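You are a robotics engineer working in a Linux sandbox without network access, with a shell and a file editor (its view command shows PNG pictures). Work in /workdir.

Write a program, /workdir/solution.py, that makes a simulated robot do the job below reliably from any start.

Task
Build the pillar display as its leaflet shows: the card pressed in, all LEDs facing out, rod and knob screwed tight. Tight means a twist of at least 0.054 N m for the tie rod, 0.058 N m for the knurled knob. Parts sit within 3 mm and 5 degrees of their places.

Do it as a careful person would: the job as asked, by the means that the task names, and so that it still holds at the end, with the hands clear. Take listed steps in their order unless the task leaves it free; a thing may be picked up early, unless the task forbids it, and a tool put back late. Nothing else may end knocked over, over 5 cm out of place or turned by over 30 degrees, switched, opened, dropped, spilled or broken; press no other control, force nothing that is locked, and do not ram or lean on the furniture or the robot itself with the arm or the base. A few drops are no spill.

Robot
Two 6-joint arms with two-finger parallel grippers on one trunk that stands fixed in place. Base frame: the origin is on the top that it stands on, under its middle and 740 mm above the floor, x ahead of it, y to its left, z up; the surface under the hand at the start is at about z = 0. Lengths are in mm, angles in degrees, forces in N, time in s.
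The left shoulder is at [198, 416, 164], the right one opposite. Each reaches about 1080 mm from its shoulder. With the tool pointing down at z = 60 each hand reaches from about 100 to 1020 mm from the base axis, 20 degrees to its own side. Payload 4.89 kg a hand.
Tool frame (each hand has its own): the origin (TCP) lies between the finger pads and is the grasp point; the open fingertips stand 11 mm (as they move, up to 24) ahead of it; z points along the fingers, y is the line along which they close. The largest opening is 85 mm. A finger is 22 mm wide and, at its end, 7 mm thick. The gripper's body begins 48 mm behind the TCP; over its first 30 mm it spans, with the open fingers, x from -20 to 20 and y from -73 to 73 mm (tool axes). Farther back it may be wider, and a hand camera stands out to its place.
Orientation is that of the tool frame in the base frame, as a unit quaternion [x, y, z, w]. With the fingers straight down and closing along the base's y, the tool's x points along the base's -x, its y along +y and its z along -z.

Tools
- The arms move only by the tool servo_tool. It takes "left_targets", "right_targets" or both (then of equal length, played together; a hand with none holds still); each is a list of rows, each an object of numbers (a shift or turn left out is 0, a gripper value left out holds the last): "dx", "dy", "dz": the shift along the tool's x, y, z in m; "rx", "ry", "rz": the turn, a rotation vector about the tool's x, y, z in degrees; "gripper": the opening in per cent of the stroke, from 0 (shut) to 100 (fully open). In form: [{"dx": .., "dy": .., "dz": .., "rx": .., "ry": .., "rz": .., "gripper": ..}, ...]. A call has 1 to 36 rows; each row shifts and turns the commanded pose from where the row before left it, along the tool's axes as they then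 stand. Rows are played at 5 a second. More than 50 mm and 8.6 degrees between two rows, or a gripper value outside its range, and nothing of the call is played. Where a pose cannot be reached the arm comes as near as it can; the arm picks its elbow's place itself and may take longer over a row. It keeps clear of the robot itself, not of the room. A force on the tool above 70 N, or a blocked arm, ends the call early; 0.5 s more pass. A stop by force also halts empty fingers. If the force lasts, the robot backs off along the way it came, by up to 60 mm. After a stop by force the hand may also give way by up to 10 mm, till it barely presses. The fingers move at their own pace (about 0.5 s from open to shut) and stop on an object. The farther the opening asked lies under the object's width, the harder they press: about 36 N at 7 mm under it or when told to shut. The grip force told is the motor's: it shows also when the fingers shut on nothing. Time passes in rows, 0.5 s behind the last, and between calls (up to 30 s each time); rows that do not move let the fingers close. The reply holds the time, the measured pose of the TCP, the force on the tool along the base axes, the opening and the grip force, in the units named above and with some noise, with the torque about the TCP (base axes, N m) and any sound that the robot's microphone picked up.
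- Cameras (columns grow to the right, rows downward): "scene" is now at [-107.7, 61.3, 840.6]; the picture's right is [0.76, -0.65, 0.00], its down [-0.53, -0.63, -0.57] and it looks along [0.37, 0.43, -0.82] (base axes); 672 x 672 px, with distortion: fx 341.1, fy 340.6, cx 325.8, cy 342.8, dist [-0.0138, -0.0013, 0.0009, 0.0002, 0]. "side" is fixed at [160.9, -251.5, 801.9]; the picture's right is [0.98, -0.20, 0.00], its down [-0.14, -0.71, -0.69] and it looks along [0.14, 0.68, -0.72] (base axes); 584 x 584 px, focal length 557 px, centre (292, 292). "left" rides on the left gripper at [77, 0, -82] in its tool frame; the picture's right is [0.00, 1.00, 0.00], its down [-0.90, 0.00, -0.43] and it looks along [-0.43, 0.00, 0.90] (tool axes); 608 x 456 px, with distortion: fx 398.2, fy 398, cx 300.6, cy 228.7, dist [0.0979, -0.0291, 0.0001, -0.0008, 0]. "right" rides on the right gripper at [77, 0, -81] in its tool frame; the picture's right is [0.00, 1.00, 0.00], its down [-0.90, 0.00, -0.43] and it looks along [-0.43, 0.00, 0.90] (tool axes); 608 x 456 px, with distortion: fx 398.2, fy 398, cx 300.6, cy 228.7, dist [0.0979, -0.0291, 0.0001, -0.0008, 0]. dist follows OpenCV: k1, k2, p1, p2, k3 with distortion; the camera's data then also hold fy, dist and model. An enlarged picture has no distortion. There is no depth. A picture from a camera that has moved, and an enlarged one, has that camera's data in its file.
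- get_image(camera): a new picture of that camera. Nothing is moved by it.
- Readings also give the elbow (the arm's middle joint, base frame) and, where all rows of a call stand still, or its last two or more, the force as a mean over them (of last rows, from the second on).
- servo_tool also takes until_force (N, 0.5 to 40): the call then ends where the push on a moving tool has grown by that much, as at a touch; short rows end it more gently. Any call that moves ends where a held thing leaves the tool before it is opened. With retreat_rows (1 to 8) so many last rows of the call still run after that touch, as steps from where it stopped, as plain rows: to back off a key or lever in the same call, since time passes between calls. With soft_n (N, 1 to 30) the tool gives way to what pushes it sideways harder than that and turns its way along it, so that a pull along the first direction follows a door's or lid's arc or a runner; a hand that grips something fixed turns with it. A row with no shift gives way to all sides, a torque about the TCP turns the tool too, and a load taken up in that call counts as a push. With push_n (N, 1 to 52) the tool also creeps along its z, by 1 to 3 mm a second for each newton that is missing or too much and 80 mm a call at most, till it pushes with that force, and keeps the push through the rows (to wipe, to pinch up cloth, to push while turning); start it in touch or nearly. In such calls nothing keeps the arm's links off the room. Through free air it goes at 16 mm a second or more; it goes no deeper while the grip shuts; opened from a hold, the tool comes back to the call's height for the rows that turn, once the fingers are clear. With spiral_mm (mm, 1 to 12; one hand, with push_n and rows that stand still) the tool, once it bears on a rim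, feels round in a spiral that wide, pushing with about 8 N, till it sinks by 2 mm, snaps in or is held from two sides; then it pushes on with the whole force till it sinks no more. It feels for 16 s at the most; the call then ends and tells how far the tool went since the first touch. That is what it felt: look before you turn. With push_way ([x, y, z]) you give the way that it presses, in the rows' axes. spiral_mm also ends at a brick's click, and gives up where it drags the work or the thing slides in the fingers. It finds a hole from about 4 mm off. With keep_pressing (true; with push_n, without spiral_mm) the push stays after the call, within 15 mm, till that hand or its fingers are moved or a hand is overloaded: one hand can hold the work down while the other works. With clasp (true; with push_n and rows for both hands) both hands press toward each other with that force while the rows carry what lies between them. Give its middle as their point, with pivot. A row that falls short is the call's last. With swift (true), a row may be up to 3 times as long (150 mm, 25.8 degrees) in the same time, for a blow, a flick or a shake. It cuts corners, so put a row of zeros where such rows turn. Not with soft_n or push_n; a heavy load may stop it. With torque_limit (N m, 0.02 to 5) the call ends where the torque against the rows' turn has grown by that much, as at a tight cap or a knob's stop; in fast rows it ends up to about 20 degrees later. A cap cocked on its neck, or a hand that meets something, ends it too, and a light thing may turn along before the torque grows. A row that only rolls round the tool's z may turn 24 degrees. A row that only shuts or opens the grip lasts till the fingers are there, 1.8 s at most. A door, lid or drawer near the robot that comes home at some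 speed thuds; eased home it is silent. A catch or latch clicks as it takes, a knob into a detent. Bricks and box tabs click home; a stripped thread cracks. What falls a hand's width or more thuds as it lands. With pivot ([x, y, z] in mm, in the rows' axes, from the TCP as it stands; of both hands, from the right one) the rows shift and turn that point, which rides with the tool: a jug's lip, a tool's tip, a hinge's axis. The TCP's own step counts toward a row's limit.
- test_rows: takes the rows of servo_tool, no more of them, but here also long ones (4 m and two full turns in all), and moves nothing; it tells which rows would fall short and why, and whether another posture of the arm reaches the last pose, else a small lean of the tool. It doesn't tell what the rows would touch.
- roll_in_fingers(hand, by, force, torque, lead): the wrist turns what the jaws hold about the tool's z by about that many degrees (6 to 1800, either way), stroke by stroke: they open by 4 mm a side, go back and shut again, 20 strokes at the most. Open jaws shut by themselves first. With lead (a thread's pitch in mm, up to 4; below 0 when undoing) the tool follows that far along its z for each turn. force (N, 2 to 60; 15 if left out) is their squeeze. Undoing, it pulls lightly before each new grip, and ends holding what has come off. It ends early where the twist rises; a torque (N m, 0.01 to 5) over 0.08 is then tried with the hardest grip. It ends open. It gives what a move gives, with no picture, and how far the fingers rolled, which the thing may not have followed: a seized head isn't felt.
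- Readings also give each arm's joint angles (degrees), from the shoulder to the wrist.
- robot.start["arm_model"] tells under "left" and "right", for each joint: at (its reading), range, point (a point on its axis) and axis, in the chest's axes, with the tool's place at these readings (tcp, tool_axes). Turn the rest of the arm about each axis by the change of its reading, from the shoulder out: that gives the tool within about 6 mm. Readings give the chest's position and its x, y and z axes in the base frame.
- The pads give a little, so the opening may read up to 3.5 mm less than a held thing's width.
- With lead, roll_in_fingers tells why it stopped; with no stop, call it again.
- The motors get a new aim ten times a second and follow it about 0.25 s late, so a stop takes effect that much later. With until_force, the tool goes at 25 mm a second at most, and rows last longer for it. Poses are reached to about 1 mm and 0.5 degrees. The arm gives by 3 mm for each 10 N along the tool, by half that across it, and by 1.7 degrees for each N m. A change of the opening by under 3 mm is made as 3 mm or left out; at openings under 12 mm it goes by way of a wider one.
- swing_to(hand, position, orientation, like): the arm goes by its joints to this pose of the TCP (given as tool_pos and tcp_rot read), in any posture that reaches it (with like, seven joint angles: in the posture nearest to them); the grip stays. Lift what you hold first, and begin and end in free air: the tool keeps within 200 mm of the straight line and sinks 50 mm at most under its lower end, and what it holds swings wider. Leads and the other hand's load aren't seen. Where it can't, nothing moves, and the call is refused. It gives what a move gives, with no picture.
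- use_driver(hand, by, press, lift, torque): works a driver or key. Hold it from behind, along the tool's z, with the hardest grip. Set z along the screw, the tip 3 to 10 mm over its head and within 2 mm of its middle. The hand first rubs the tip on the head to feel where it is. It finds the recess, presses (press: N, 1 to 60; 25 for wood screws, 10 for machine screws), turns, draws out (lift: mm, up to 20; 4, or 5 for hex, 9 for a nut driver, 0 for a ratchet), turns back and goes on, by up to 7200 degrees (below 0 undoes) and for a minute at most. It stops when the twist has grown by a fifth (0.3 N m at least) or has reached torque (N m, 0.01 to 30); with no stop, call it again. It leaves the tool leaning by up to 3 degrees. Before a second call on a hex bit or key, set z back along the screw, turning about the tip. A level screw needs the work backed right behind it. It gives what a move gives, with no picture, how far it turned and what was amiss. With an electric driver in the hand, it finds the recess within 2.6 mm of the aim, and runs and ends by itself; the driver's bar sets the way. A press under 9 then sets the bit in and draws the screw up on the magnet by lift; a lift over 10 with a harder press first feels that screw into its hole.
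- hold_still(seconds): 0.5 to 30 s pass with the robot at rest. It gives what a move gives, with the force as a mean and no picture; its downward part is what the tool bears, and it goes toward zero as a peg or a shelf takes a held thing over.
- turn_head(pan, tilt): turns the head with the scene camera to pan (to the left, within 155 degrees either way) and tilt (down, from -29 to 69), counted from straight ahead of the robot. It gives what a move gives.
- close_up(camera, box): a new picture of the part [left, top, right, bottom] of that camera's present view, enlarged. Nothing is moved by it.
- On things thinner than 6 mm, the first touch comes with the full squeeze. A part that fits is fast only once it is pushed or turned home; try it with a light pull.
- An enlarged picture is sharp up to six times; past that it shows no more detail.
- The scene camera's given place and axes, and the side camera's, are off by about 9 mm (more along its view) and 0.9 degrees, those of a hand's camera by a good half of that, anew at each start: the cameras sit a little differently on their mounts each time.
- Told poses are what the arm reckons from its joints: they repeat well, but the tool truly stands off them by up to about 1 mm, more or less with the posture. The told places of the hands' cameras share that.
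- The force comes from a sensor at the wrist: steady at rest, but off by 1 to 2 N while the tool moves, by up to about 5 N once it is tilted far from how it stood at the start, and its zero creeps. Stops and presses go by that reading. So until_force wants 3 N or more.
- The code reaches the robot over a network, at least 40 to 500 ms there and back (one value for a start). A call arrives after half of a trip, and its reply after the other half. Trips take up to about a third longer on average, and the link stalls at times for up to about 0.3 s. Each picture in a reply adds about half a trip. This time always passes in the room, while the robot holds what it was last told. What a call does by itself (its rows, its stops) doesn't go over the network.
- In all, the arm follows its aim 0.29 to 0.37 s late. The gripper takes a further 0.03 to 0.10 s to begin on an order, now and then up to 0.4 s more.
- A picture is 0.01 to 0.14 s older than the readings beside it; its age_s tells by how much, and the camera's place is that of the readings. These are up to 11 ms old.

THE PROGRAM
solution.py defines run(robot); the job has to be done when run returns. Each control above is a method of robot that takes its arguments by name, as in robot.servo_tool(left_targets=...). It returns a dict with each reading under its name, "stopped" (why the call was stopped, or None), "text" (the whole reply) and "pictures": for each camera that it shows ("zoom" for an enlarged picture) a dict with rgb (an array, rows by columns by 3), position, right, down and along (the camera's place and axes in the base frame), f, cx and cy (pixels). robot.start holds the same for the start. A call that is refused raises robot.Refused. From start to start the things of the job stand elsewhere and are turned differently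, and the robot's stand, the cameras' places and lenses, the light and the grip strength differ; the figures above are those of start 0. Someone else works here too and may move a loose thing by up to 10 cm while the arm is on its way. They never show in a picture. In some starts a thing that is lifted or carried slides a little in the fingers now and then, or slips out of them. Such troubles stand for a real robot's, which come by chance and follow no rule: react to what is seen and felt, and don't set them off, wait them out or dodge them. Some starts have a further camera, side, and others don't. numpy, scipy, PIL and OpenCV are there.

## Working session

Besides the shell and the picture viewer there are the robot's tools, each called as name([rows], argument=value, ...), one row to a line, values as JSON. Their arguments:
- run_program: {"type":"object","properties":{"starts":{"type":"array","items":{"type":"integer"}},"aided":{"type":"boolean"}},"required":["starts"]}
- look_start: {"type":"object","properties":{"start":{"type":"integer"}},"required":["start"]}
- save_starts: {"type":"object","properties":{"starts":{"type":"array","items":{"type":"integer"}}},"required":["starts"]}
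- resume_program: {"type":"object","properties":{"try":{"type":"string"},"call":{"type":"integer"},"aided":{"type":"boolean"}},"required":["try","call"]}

Start 0 reads:
time_s: 0.0
left_tool_pos: [208.1, 915.3, 344.8]
left_tcp_rot: [0.001, 1.0, 0.0, 0.0]
left_wrist_force: [0.0, 0.0, 0.0]
left_wrist_torque: [0.0, 0.0, 0.0]
left_gripper_width: 85.2
left_grasp_force: 0.1
left_joint angles: [-88.4, 1.0, 0.0, 89.3, 90.3, 90.0, -88.4]
left_elbow: [67.1, 427.2, 589.1]
right_tool_pos: [473.3, 31.2, 316.4]
right_tcp_rot: [0.0, 1.0, -0.001, -0.001]
right_wrist_force: [0.0, 0.0, 0.0]
right_wrist_torque: [0.0, 0.0, 0.0]
right_gripper_width: 85.2
right_grasp_force: 0.0
right_joint angles: [34.9, 14.4, 0.0, 78.0, 92.4, 90.0, 34.9]
right_elbow: [142.9, -353.9, 576.3]
chest position: [-0.0, -0.0, 163.9]
chest axes: [[1.0, 0.0, 0.0], [0.0, 1.0, 0.0], [0.0, 0.0, 1.0]]
head pan, tilt: [49.5, 55.3]
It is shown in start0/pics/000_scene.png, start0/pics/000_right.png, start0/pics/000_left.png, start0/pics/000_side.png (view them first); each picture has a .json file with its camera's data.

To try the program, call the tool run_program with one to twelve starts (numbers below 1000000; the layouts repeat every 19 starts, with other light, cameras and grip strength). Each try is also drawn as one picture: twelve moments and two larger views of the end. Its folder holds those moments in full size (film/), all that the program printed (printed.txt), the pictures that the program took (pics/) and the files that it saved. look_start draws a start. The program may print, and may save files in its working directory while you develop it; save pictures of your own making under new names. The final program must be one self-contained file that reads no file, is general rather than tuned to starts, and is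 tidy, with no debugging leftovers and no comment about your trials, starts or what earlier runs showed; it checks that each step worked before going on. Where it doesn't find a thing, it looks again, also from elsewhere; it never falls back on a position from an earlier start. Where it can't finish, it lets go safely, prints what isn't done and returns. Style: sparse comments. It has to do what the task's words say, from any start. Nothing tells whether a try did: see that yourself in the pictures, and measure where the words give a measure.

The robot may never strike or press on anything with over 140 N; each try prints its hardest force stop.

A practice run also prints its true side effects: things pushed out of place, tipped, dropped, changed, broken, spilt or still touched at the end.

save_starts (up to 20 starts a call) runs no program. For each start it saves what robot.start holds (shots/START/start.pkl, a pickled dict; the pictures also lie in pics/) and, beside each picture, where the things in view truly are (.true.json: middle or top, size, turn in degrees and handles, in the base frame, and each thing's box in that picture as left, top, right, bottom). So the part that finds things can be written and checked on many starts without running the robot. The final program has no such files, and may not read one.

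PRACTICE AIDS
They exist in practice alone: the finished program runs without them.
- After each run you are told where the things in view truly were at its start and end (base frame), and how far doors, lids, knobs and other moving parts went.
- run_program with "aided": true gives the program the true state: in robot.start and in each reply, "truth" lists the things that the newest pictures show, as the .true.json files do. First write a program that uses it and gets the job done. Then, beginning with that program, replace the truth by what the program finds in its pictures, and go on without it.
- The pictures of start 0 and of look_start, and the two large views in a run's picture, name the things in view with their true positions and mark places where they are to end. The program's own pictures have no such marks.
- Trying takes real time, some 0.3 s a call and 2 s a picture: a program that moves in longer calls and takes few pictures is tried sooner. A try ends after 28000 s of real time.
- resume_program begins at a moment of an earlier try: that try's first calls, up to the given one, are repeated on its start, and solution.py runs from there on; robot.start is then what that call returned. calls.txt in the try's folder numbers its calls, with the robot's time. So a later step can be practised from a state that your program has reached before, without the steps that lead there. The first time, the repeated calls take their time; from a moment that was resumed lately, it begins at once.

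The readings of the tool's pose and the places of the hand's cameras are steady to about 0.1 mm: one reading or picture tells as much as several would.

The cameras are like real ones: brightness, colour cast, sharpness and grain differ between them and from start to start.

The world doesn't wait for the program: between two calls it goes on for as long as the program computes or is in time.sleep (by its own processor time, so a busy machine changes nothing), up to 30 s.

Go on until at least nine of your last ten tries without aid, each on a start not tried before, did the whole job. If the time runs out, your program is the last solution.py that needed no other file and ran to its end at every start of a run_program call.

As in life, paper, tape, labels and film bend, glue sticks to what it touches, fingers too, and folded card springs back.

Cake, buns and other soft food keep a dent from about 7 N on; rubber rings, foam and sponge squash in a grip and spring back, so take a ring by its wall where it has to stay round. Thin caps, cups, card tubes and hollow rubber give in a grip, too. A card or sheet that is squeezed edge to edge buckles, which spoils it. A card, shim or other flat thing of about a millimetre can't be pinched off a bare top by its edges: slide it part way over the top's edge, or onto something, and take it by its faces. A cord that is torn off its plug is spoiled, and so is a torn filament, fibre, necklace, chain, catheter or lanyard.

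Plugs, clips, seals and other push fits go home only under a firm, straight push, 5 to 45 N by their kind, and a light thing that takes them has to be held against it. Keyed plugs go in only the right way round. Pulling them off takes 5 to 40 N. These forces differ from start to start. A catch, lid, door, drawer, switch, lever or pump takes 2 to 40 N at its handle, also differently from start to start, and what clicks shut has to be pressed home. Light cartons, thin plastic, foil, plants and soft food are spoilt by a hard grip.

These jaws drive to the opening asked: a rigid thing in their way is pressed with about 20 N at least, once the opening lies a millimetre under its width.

```bash
cd /workdir; ls -laR . | head -50; cat start0/pics/*.json; nproc; free -g; python3 -c "import cv2, scipy, numpy; print(cv2.__version__, scipy.__version__, numpy.__version__)"; python3 --version
```

```text
.:
total 16
drwxr-xr-x  4 agent agent 4096 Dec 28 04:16 .
drwxr-xr-x 22 root  root  4096 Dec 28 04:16 ..
drwxr-xr-x  2 agent agent 4096 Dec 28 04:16 pics
drwxr-xr-x  3 agent agent 4096 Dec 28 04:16 start0

./pics:
total 8
drwxr-xr-x 2 agent agent 4096 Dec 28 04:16 .
drwxr-xr-x 4 agent agent 4096 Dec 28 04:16 ..

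./start0:
total 12
drwxr-xr-x 3 agent agent 4096 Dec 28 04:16 .
drwxr-xr-x 4 agent agent 4096 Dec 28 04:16 ..
drwxr-xr-x 2 agent agent 4096 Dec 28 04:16 pics

./start0/pics:
total 1740
drwxr-xr-x 2 agent agent   4096 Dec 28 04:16 .
drwxr-xr-x 3 agent agent   4096 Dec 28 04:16 ..
-rw-r--r-- 1 agent agent    273 Jan  1  1970 000_left.json
-rw-r--r-- 1 agent agent 369781 Jan  1  1970 000_left.png
-rw-r--r-- 1 agent agent    272 Jan  1  1970 000_right.json
-rw-r--r-- 1 agent agent 308649 Jan  1  1970 000_right.png
-rw-r--r-- 1 agent agent    273 Jan  1  1970 000_scene.json
-rw-r--r-- 1 agent agent 597525 Jan  1  1970 000_scene.png
-rw-r--r-- 1 agent agent    196 Jan  1  1970 000_side.json
-rw-r--r-- 1 agent agent 471305 Jan  1  1970 000_side.png
{"position": [131.5, 914.8, 426.6], "right": [-0.0006, 1.0, -0.0007], "down": [0.9025, 0.0008, 0.4306], "along": [0.4306, -0.0003, -0.9025], "f": 398.2, "cx": 300.6, "cy": 228.7, "fy": 398.0, "dist": [0.0979, -0.0291, 0.0001, -0.0008, 0], "model": "radial", "age_s": 0.034}{"position": [396.8, 31.4, 398.5], "right": [-0.0012, 1.0, -0.0013], "down": [0.9034, 0.0017, 0.4287], "along": [0.4287, -0.0006, -0.9034], "f": 398.2, "cx": 300.6, "cy": 228.7, "fy": 398.0, "dist": [0.0979, -0.0291, 0.0001, -0.0008, 0], "model": "radial", "age_s": 0.036}{"position": [-107.7, 61.3, 840.6], "right": [0.7605, -0.6493, 0.0], "down": [-0.5337, -0.6251, -0.5696], "along": [0.3698, 0.4332, -0.822], "f": 341.1, "cx": 325.8, "cy": 342.8, "fy": 340.6, "dist": [-0.0138, -0.0013, 0.0009, 0.0002, 0], "model": "radial", "age_s": 0.037}{"position": [160.9, -251.5, 801.9], "right": [0.9801, -0.1986, 0.0], "down": [-0.1438, -0.7098, -0.6895], "along": [0.1369, 0.6758, -0.7242], "f": 557.4, "cx": 292.0, "cy": 292.0, "age_s": 0.028}2
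               total        used        free      shared  buff/cache   available
Mem:               3           0           3           0           0           3
Swap:              0           0           0
4.12.0 1.16.1 2.3.5
Python 3.13.15
```

View /workdir/start0/pics/000_scene.png

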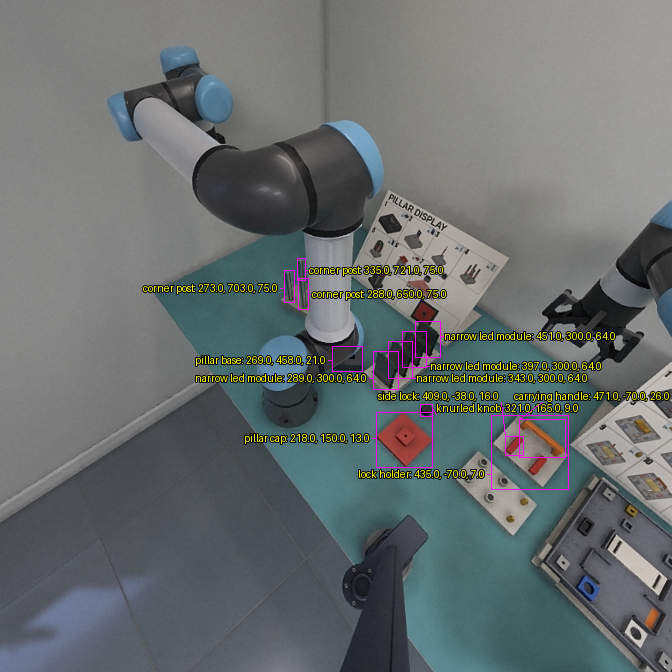

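View /workdir/start0/pics/000_right.png

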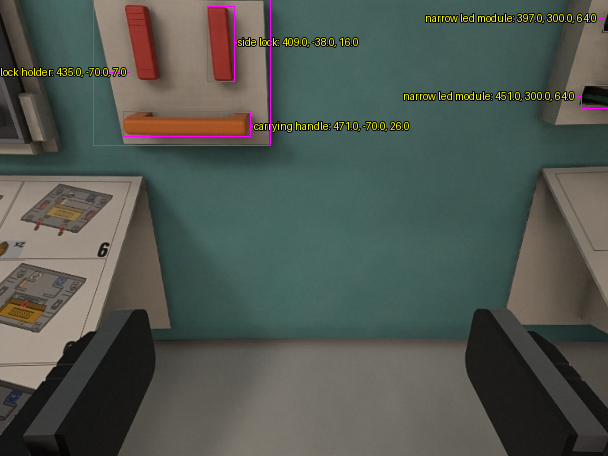

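View /workdir/start0/pics/000_left.png

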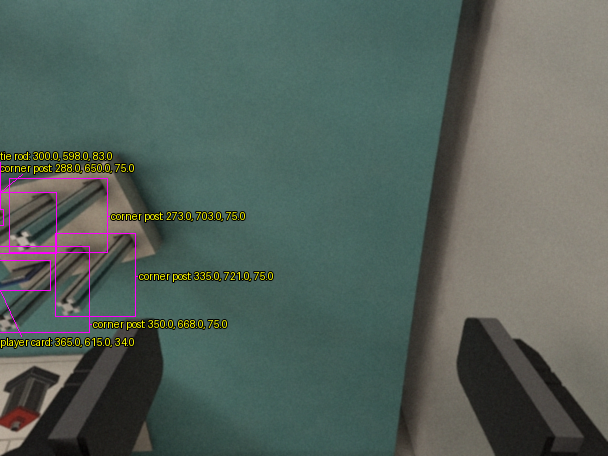

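View /workdir/start0/pics/000_side.png

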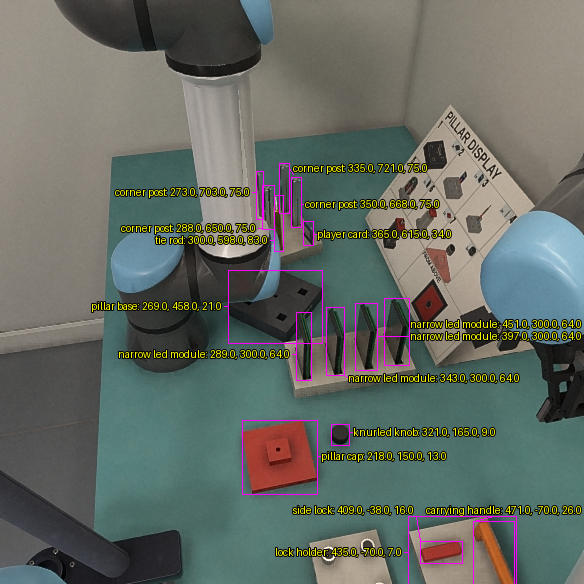

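save_starts(starts=[0,1,2,3,4,5,6,7,8,9,10,11,12,13,14,15,16,17,18])

```text
shots/0: start.pkl, pics/000_scene.true.json, pics/000_right.true.json, pics/000_left.true.json, pics/000_side.true.json
shots/1: start.pkl, pics/000_scene.true.json, pics/000_right.true.json, pics/000_left.true.json, pics/000_side.true.json
shots/2: start.pkl, pics/000_scene.true.json, pics/000_right.true.json, pics/000_left.true.json, pics/000_side.true.json
shots/3: start.pkl, pics/000_scene.true.json, pics/000_right.true.json, pics/000_left.true.json, pics/000_side.true.json
shots/4: start.pkl, pics/000_scene.true.json, pics/000_right.true.json, pics/000_left.true.json, pics/000_side.true.json
shots/5: start.pkl, pics/000_scene.true.json, pics/000_right.true.json, pics/000_left.true.json, pics/000_side.true.json
shots/6: start.pkl, pics/000_scene.true.json, pics/000_right.true.json, pics/000_left.true.json, pics/000_side.true.json
shots/7: start.pkl, pics/000_scene.true.json, pics/000_right.true.json, pics/000_left.true.json, pics/000_side.true.json
shots/8: start.pkl, pics/000_scene.true.json, pics/000_right.true.json, pics/000_left.true.json, pics/000_side.true.json
shots/9: start.pkl, pics/000_scene.true.json, pics/000_right.true.json, pics/000_left.true.json, pics/000_side.true.json
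shots/10: start.pkl, pics/000_scene.true.json, pics/000_right.true.json, pics/000_left.true.json, pics/000_side.true.json
shots/11: start.pkl, pics/000_scene.true.json, pics/000_right.true.json, pics/000_left.true.json, pics/000_side.true.json
shots/12: start.pkl, pics/000_scene.true.json, pics/000_right.true.json, pics/000_left.true.json, pics/000_side.true.json
shots/13: start.pkl, pics/000_scene.true.json, pics/000_right.true.json, pics/000_left.true.json, pics/000_side.true.json
shots/14: start.pkl, pics/000_scene.true.json, pics/000_right.true.json, pics/000_left.true.json, pics/000_side.true.json
shots/15: start.pkl, pics/000_scene.true.json, pics/000_right.true.json, pics/000_left.true.json, pics/000_side.true.json
shots/16: start.pkl, pics/000_scene.true.json, pics/000_right.true.json, pics/000_left.true.json, pics/000_side.true.json
shots/17: start.pkl, pics/000_scene.true.json, pics/000_right.true.json, pics/000_left.true.json, pics/000_side.true.json
shots/18: start.pkl, pics/000_scene.true.json, pics/000_right.true.json, pics/000_left.true.json, pics/000_side.true.json
```

```bash
cd /workdir; ls shots/0 shots/0/pics; for f in shots/0/pics/*.true.json; do echo $f; cat $f; echo; done; python3 -c "
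import pickle
s=pickle.load(open('shots/0/start.pkl','rb'))
for k,v in s.items():
    if k=='pictures':
        for c,p in v.items(): print(c,{a:(b if a!='rgb' else b.shape) for a,b in p.items()})
    else: print(k,repr(v))
"
```

```text
shots/0:
pics
start.pkl

shots/0/pics:
000_left.json
000_left.png
000_left.true.json
000_right.json
000_right.png
000_right.true.json
000_scene.json
000_scene.png
000_scene.true.json
000_side.json
000_side.png
000_side.true.json
shots/0/pics/000_left.true.json
{"time_s": 0.0, "things": [{"name": "pillar base", "centre": [269.0, 458.0, 21.0], "size": [130.0, 130.0, 42.0], "yaw": 47.0, "tilt": 0, "foot_top_z": [0.0, 42.0]}, {"name": "corner post", "centre": [273.0, 703.0, 75.0], "size": [15.0, 15.0, 141.0], "yaw": -74.0, "tilt": 0, "foot_top_z": [4.0, 145.0], "box": [9, 178, 107, 252]}, {"name": "corner post", "centre": [288.0, 650.0, 75.0], "size": [15.0, 15.0, 141.0], "yaw": -74.0, "tilt": 0, "foot_top_z": [4.0, 145.0], "box": [-12, 192, 56, 253]}, {"name": "corner post", "centre": [335.0, 721.0, 75.0], "size": [15.0, 15.0, 141.0], "yaw": -74.0, "tilt": 0, "foot_top_z": [4.0, 145.0], "box": [55, 233, 135, 316]}, {"name": "corner post", "centre": [350.0, 668.0, 75.0], "size": [15.0, 15.0, 141.0], "yaw": -74.0, "tilt": 0, "foot_top_z": [4.0, 145.0], "box": [-8, 246, 89, 332]}, {"name": "narrow led module", "centre": [289.0, 300.0, 64.0], "size": [67.0, 13.0, 120.0], "yaw": -90.0, "tilt": 0, "foot_top_z": [4.0, 124.0]}, {"name": "narrow led module", "centre": [343.0, 300.0, 64.0], "size": [67.0, 13.0, 120.0], "yaw": -90.0, "tilt": 0, "foot_top_z": [4.0, 124.0]}, {"name": "narrow led module", "centre": [397.0, 300.0, 64.0], "size": [67.0, 13.0, 120.0], "yaw": -90.0, "tilt": 0, "foot_top_z": [4.0, 124.0]}, {"name": "narrow led module", "centre":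 [451.0, 300.0, 64.0], "size": [67.0, 13.0, 120.0], "yaw": -90.0, "tilt": 0, "foot_top_z": [4.0, 124.0]}, {"name": "pillar cap", "centre": [218.0, 150.0, 13.0], "size": [99.0, 99.0, 26.0], "yaw": -179.0, "tilt": 0, "foot_top_z": [0.0, 26.0]}, {"name": "player card", "centre": [365.0, 615.0, 34.0], "size": [40.0, 7.0, 59.0], "yaw": -74.0, "tilt": 1, "foot_top_z": [4.0, 63.0], "box": [-8, 260, 50, 290]}, {"name": "tie rod", "centre": [300.0, 598.0, 83.0], "size": [12.0, 12.0, 157.0], "yaw": -74.0, "tilt": 3, "foot_top_z": [4.0, 162.0], "box": [-12, 209, 3, 225]}, {"name": "knurled knob", "centre": [321.0, 165.0, 9.0], "size": [28.0, 28.0, 17.0], "yaw": -33.0, "tilt": 0, "foot_top_z": [0.0, 17.0]}, {"name": "carrying handle", "centre": [471.0, -70.0, 26.0], "size": [104.0, 14.0, 42.0], "yaw": -90.0, "tilt": 0, "foot_top_z": [5.0, 47.0]}, {"name": "side lock", "centre": [409.0, -38.0, 16.0], "size": [16.0, 54.0, 21.0], "yaw": -90.0, "tilt": 0, "foot_top_z": [5.0, 26.0]}, {"name": "lock holder", "centre": [435.0, -70.0, 7.0], "size": [136.0, 116.0, 13.0], "yaw": -90.0, "tilt": 0, "foot_top_z": [0.0, 13.0]}]}
shots/0/pics/000_right.true.json
{"time_s": 0.0, "things": [{"name": "pillar base", "centre": [269.0, 458.0, 21.0], "size": [130.0, 130.0, 42.0], "yaw": 47.0, "tilt": 0, "foot_top_z": [0.0, 42.0]}, {"name": "corner post", "centre": [273.0, 703.0, 75.0], "size": [15.0, 15.0, 141.0], "yaw": -74.0, "tilt": 0, "foot_top_z": [4.0, 145.0]}, {"name": "corner post", "centre": [288.0, 650.0, 75.0], "size": [15.0, 15.0, 141.0], "yaw": -74.0, "tilt": 0, "foot_top_z": [4.0, 145.0]}, {"name": "corner post", "centre": [335.0, 721.0, 75.0], "size": [15.0, 15.0, 141.0], "yaw": -74.0, "tilt": 0, "foot_top_z": [4.0, 145.0]}, {"name": "corner post", "centre": [350.0, 668.0, 75.0], "size": [15.0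, 15.0, 141.0], "yaw": -74.0, "tilt": 0, "foot_top_z": [4.0, 145.0]}, {"name": "narrow led module", "centre": [289.0, 300.0, 64.0], "size": [67.0, 13.0, 120.0], "yaw": -90.0, "tilt": 0, "foot_top_z": [4.0, 124.0]}, {"name": "narrow led module", "centre": [343.0, 300.0, 64.0], "size": [67.0, 13.0, 120.0], "yaw": -90.0, "tilt": 0, "foot_top_z": [4.0, 124.0]}, {"name": "narrow led module", "centre": [397.0, 300.0, 64.0], "size": [67.0, 13.0, 120.0], "yaw": -90.0, "tilt": 0, "foot_top_z": [4.0, 124.0], "box": [603, 11, 617, 31]}, {"name": "narrow led module", "centre": [451.0, 300.0, 64.0], "size": [67.0, 13.0, 120.0], "yaw": -90.0, "tilt": 0, "foot_top_z": [4.0, 124.0], "box": [581, 85, 614, 108]}, {"name": "pillar cap", "centre": [218.0, 150.0, 13.0], "size": [99.0, 99.0, 26.0], "yaw": -179.0, "tilt": 0, "foot_top_z": [0.0, 26.0]}, {"name": "player card", "centre": [365.0, 615.0, 34.0], "size": [40.0, 7.0, 59.0], "yaw": -74.0, "tilt": 1, "foot_top_z": [4.0, 63.0]}, {"name": "tie rod", "centre": [300.0, 598.0, 83.0], "size": [12.0, 12.0, 157.0], "yaw": -74.0, "tilt": 3, "foot_top_z": [4.0, 162.0]}, {"name": "knurled knob", "centre": [321.0, 165.0, 9.0], "size": [28.0, 28.0, 17.0], "yaw": -33.0, "tilt": 0, "foot_top_z": [0.0, 17.0]}, {"name": "carrying handle", "centre": [471.0, -70.0, 26.0], "size": [104.0, 14.0, 42.0], "yaw": -90.0, "tilt": 0, "foot_top_z": [5.0, 47.0], "box": [123, 111, 250, 136]}, {"name": "side lock", "centre": [409.0, -38.0, 16.0], "size": [16.0, 54.0, 21.0], "yaw": -90.0, "tilt": 0, "foot_top_z": [5.0, 26.0], "box": [207, 6, 234, 81]}, {"name": "lock holder", "centre": [435.0, -70.0, 7.0], "size": [136.0, 116.0, 13.0], "yaw": -90.0, "tilt": 0, "foot_top_z": [0.0, 13.0], "box": [93, -3, 270, 145]}]}
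shots/0/pics/000_scene.true.json
{"time_s": 0.0, "things": [{"name": "pillar base", "centre": [269.0, 458.0, 21.0], "size": [130.0, 130.0, 42.0], "yaw": 47.0, "tilt": 0, "foot_top_z": [0.0, 42.0], "box": [332, 346, 362, 371]}, {"name": "corner post", "centre": [273.0, 703.0, 75.0], "size": [15.0, 15.0, 141.0], "yaw": -74.0, "tilt": 0, "foot_top_z": [4.0, 145.0], "box": [284, 270, 294, 302]}, {"name": "corner post", "centre": [288.0, 650.0, 75.0], "size": [15.0, 15.0, 141.0], "yaw": -74.0, "tilt": 0, "foot_top_z": [4.0, 145.0], "box": [298, 278, 308, 309]}, {"name": "corner post", "centre": [335.0, 721.0, 75.0], "size": [15.0, 15.0, 141.0], "yaw": -74.0, "tilt": 0, "foot_top_z": [4.0, 145.0], "box": [297, 258, 305, 280]}, {"name": "corner post", "centre": [350.0, 668.0, 75.0], "size": [15.0, 15.0, 141.0], "yaw": -74.0, "tilt": 0, "foot_top_z": [4.0, 145.0]}, {"name": "narrow led module", "centre": [289.0, 300.0, 64.0], "size": [67.0, 13.0, 120.0], "yaw": -90.0, "tilt": 0, "foot_top_z": [4.0, 124.0], "box": [373, 351, 398, 389]}, {"name": "narrow led module", "centre": [343.0, 300.0, 64.0], "size": [67.0, 13.0, 120.0], "yaw": -90.0, "tilt": 0, "foot_top_z": [4.0, 124.0], "box": [388, 341, 412, 378]}, {"name": "narrow led module", "centre": [397.0, 300.0, 64.0], "size": [67.0, 13.0, 120.0], "yaw": -90.0, "tilt": 0, "foot_top_z": [4.0, 124.0], "box": [402, 331, 426, 367]}, {"name": "narrow led module", "centre": [451.0, 300.0, 64.0], "size": [67.0, 13.0, 120.0], "yaw": -90.0, "tilt": 0, "foot_top_z": [4.0, 124.0], "box": [415, 321, 440, 357]}, {"name": "pillar cap", "centre": [218.0, 150.0, 13.0], "size": [99.0, 99.0, 26.0], "yaw": -179.0, "tilt": 0, "foot_top_z": [0.0, 26.0], "box": [376, 412, 432, 467]}, {"name": "player card", "centre": [365.0, 615.0, 34.0], "size": [40.0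, 7.0, 59.0], "yaw": -74.0, "tilt": 1, "foot_top_z": [4.0, 63.0]}, {"name": "tie rod", "centre": [300.0, 598.0, 83.0], "size": [12.0, 12.0, 157.0], "yaw": -74.0, "tilt": 3, "foot_top_z": [4.0, 162.0]}, {"name": "knurled knob", "centre": [321.0, 165.0, 9.0], "size": [28.0, 28.0, 17.0], "yaw": -33.0, "tilt": 0, "foot_top_z": [0.0, 17.0], "box": [420, 404, 432, 416]}, {"name": "carrying handle", "centre": [471.0, -70.0, 26.0], "size": [104.0, 14.0, 42.0], "yaw": -90.0, "tilt": 0, "foot_top_z": [5.0, 47.0], "box": [519, 419, 565, 457]}, {"name": "side lock", "centre": [409.0, -38.0, 16.0], "size": [16.0, 54.0, 21.0], "yaw": -90.0, "tilt": 0, "foot_top_z": [5.0, 26.0], "box": [505, 436, 523, 455]}, {"name": "lock holder", "centre": [435.0, -70.0, 7.0], "size": [136.0, 116.0, 13.0], "yaw": -90.0, "tilt": 0, "foot_top_z": [0.0, 13.0], "box": [491, 415, 568, 489]}]}
shots/0/pics/000_side.true.json
{"time_s": 0.0, "things": [{"name": "pillar base", "centre": [269.0, 458.0, 21.0], "size": [130.0, 130.0, 42.0], "yaw": 47.0, "tilt": 0, "foot_top_z": [0.0, 42.0], "box": [228, 270, 322, 343]}, {"name": "corner post", "centre": [273.0, 703.0, 75.0], "size": [15.0, 15.0, 141.0], "yaw": -74.0, "tilt": 0, "foot_top_z": [4.0, 145.0], "box": [256, 171, 263, 219]}, {"name": "corner post", "centre": [288.0, 650.0, 75.0], "size": [15.0, 15.0, 141.0], "yaw": -74.0, "tilt": 0, "foot_top_z": [4.0, 145.0], "box": [262, 185, 274, 229]}, {"name": "corner post", "centre": [335.0, 721.0, 75.0], "size": [15.0, 15.0, 141.0], "yaw": -74.0, "tilt": 0, "foot_top_z": [4.0, 145.0], "box": [279, 163, 289, 213]}, {"name": "corner post", "centre": [350.0, 668.0, 75.0], "size": [15.0, 15.0, 141.0], "yaw": -74.0, "tilt": 0, "foot_top_z": [4.0, 145.0], "box": [291, 177, 301, 227]}, {"name": "narrow led module", "centre":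 [289.0, 300.0, 64.0], "size": [67.0, 13.0, 120.0], "yaw": -90.0, "tilt": 0, "foot_top_z": [4.0, 124.0], "box": [296, 312, 311, 380]}, {"name": "narrow led module", "centre": [343.0, 300.0, 64.0], "size": [67.0, 13.0, 120.0], "yaw": -90.0, "tilt": 0, "foot_top_z": [4.0, 124.0], "box": [326, 307, 344, 375]}, {"name": "narrow led module", "centre": [397.0, 300.0, 64.0], "size": [67.0, 13.0, 120.0], "yaw": -90.0, "tilt": 0, "foot_top_z": [4.0, 124.0], "box": [355, 303, 377, 370]}, {"name": "narrow led module", "centre": [451.0, 300.0, 64.0], "size": [67.0, 13.0, 120.0], "yaw": -90.0, "tilt": 0, "foot_top_z": [4.0, 124.0], "box": [384, 298, 409, 365]}, {"name": "pillar cap", "centre": [218.0, 150.0, 13.0], "size": [99.0, 99.0, 26.0], "yaw": -179.0, "tilt": 0, "foot_top_z": [0.0, 26.0], "box": [242, 420, 317, 494]}, {"name": "player card", "centre": [365.0, 615.0, 34.0], "size": [40.0, 7.0, 59.0], "yaw": -74.0, "tilt": 1, "foot_top_z": [4.0, 63.0], "box": [303, 221, 313, 245]}, {"name": "tie rod", "centre": [300.0, 598.0, 83.0], "size": [12.0, 12.0, 157.0], "yaw": -74.0, "tilt": 3, "foot_top_z": [4.0, 162.0], "box": [274, 195, 283, 251]}, {"name": "knurled knob", "centre": [321.0, 165.0, 9.0], "size": [28.0, 28.0, 17.0], "yaw": -33.0, "tilt": 0, "foot_top_z": [0.0, 17.0], "box": [331, 424, 349, 445]}, {"name": "carrying handle", "centre": [471.0, -70.0, 26.0], "size": [104.0, 14.0, 42.0], "yaw": -90.0, "tilt": 0, "foot_top_z": [5.0, 47.0], "box": [473, 521, 514, 584]}, {"name": "side lock", "centre": [409.0, -38.0, 16.0], "size": [16.0, 54.0, 21.0], "yaw": -90.0, "tilt": 0, "foot_top_z": [5.0, 26.0], "box": [420, 541, 462, 563]}, {"name": "lock holder", "centre": [435.0, -70.0, 7.0], "size": [136.0, 116.0, 13.0], "yaw": -90.0, "tilt": 0, "foot_top_z": [0.0, 13.0], "box": [408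, 516, 516, 584]}]}
stopped None
text 'time_s: 0.0\nleft_tool_pos: [208.1, 915.3, 344.8]\nleft_tcp_rot: [0.001, 1.0, 0.0, 0.0]\nleft_wrist_force: [0.0, 0.0, 0.0]\nleft_wrist_torque: [0.0, 0.0, 0.0]\nleft_gripper_width: 85.2\nleft_grasp_force: 0.1\nleft_joint angles: [-88.4, 1.0, 0.0, 89.3, 90.3, 90.0, -88.4]\nleft_elbow: [67.1, 427.2, 589.1]\nright_tool_pos: [473.3, 31.2, 316.4]\nright_tcp_rot: [0.0, 1.0, -0.001, -0.001]\nright_wrist_force: [0.0, 0.0, 0.0]\nright_wrist_torque: [0.0, 0.0, 0.0]\nright_gripper_width: 85.2\nright_grasp_force: 0.0\nright_joint angles: [34.9, 14.4, 0.0, 78.0, 92.4, 90.0, 34.9]\nright_elbow: [142.9, -353.9, 576.3]\nchest position: [-0.0, -0.0, 163.9]\nchest axes: [[1.0, 0.0, 0.0], [0.0, 1.0, 0.0], [0.0, 0.0, 1.0]]\nhead pan, tilt: [49.5, 55.3]'
time_s 0.0
left_tool_pos [208.1, 915.3, 344.8]
left_tcp_rot [0.001, 1.0, 0.0, 0.0]
left_wrist_force [0.0, 0.0, 0.0]
left_wrist_torque [0.0, 0.0, 0.0]
left_gripper_width 85.2
left_grasp_force 0.1
left_joint angles [-88.4, 1.0, 0.0, 89.3, 90.3, 90.0, -88.4]
left_elbow [67.1, 427.2, 589.1]
right_tool_pos [473.3, 31.2, 316.4]
right_tcp_rot [0.0, 1.0, -0.001, -0.001]
right_wrist_force [0.0, 0.0, 0.0]
right_wrist_torque [0.0, 0.0, 0.0]
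right_gripper_width 85.2
right_grasp_force 0.0
right_joint angles [34.9, 14.4, 0.0, 78.0, 92.4, 90.0, 34.9]
right_elbow [142.9, -353.9, 576.3]
chest position [-0.0, -0.0, 163.9]
chest axes [[1.0, 0.0, 0.0], [0.0, 1.0, 0.0], [0.0, 0.0, 1.0]]
head pan, tilt [49.5, 55.3]
scene {'position': array([-107.7,   61.3,  840.6]), 'right': array([ 0.7605, -0.6493,  0.    ]), 'down': array([-0.5337, -0.6251, -0.5696]), 'along': array([ 0.3698,  0.4332, -0.822 ]), 'f': 341.1, 'cx': 325.8, 'cy': 342.8, 'fy': 340.6, 'dist': array([-0.0138, -0.0013,  0.0009,  0.0002,  0.    ]), 'model': 'radial', 'age_s': 0.037, 'rgb': (672, 672, 3)}
right {'position': array([396.8,  31.4, 398.5]), 'right': array([-0.0012,  1.    , -0.0013]), 'down': array([0.9034, 0.0017, 0.4287]), 'along': array([ 4.287e-01, -6.000e-04, -9.034e-01]), 'f': 398.2, 'cx': 300.6, 'cy': 228.7, 'fy': 398.0, 'dist': array([ 0.0979, -0.0291,  0.0001, -0.0008,  0.    ]), 'model': 'radial', 'age_s': 0.036, 'rgb': (456, 608, 3)}
left {'position': array([131.5, 914.8, 426.6]), 'right': array([-6.e-04,  1.e+00, -7.e-04]), 'down': array([9.025e-01, 8.000e-04, 4.306e-01]), 'along': array([ 4.306e-01, -3.000e-04, -9.025e-01]), 'f': 398.2, 'cx': 300.6, 'cy': 228.7, 'fy': 398.0, 'dist': array([ 0.0979, -0.0291,  0.0001, -0.0008,  0.    ]), 'model': 'radial', 'age_s': 0.034, 'rgb': (456, 608, 3)}
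side {'position': array([ 160.9, -251.5,  801.9]), 'right': array([ 0.9801, -0.1986,  0.    ]), 'down': array([-0.1438, -0.7098, -0.6895]), 'along': array([ 0.1369,  0.6758, -0.7242]), 'f': 557.4, 'cx': 292.0, 'cy': 292.0, 'age_s': 0.028, 'rgb': (584, 584, 3)}
arm_model {'left': {'at': [-88.4, 0.99, 0.0, 89.31, 90.28, 89.96, -88.45], 'range': [[-170.0, 170.0], [-95.0, 112.0], [0.0, 0.0], [2.0, 164.0], [-66.0, 273.0], [-170.0, 170.0], [-175.0, 175.0]], 'point': [[60.0, 420.0, 0.0], [197.9, 416.1, 0.0], [197.9, 416.1, 0.0], [67.2, 427.1, 425.0], [78.2, 819.0, 422.9], [205.1, 815.4, 422.9], [208.0, 915.4, 322.9]], 'axis': [[0.0, 0.0, -1.0], [-0.9996, 0.028, 0.0], [0.0, 0.0, 0.0], [-0.9996, 0.028, 0.0], [0.9996, -0.028, 0.0], [0.028, 0.9996, -0.0003], [-0.0007, 0.0004, 1.0]], 'slides': [False, False, False, False, False, False, False], 'tcp': [208.1, 915.3, 180.9], 'tool_axes': [[-1.0, 0.0009, -0.0007], [0.0009, 1.0, -0.0004], [0.0007, -0.0004, -1.0]]}, 'right': {'at': [34.86, 14.43, 0.0, 78.04, 92.37, 90.01, 34.86], 'range': [[-170.0, 170.0], [-95.0, 112.0], [0.0, 0.0], [2.0, 164.0], [-66.0, 273.0], [-170.0, 170.0], [-175.0, 175.0]], 'point': [[60.0, -420.0, 0.0], [-18.9, -306.8, 0.0], [-18.9, -306.8, 0.0], [142.9, -353.7, 411.6], [464.3, -129.9, 394.8], [391.7, -25.7, 394.8], [473.6, 31.4, 294.6]], 'axis': [[0.0, 0.0, 1.0], [-0.5715, 0.8206, 0.0], [0.0, 0.0, 0.0], [-0.5715, 0.8206, 0.0], [0.5715, -0.8206, 0.0], [-0.8206, -0.5715, 0.0018], [-0.0014, -0.0011, -1.0]], 'slides': [False, False, False, False, False, False, False], 'tcp': [473.4, 31.2, 152.5], 'tool_axes': [[-1.0, 0.0001, 0.0014], [0.0001, 1.0, -0.0011], [-0.0014, -0.0011, -1.0]]}}
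```

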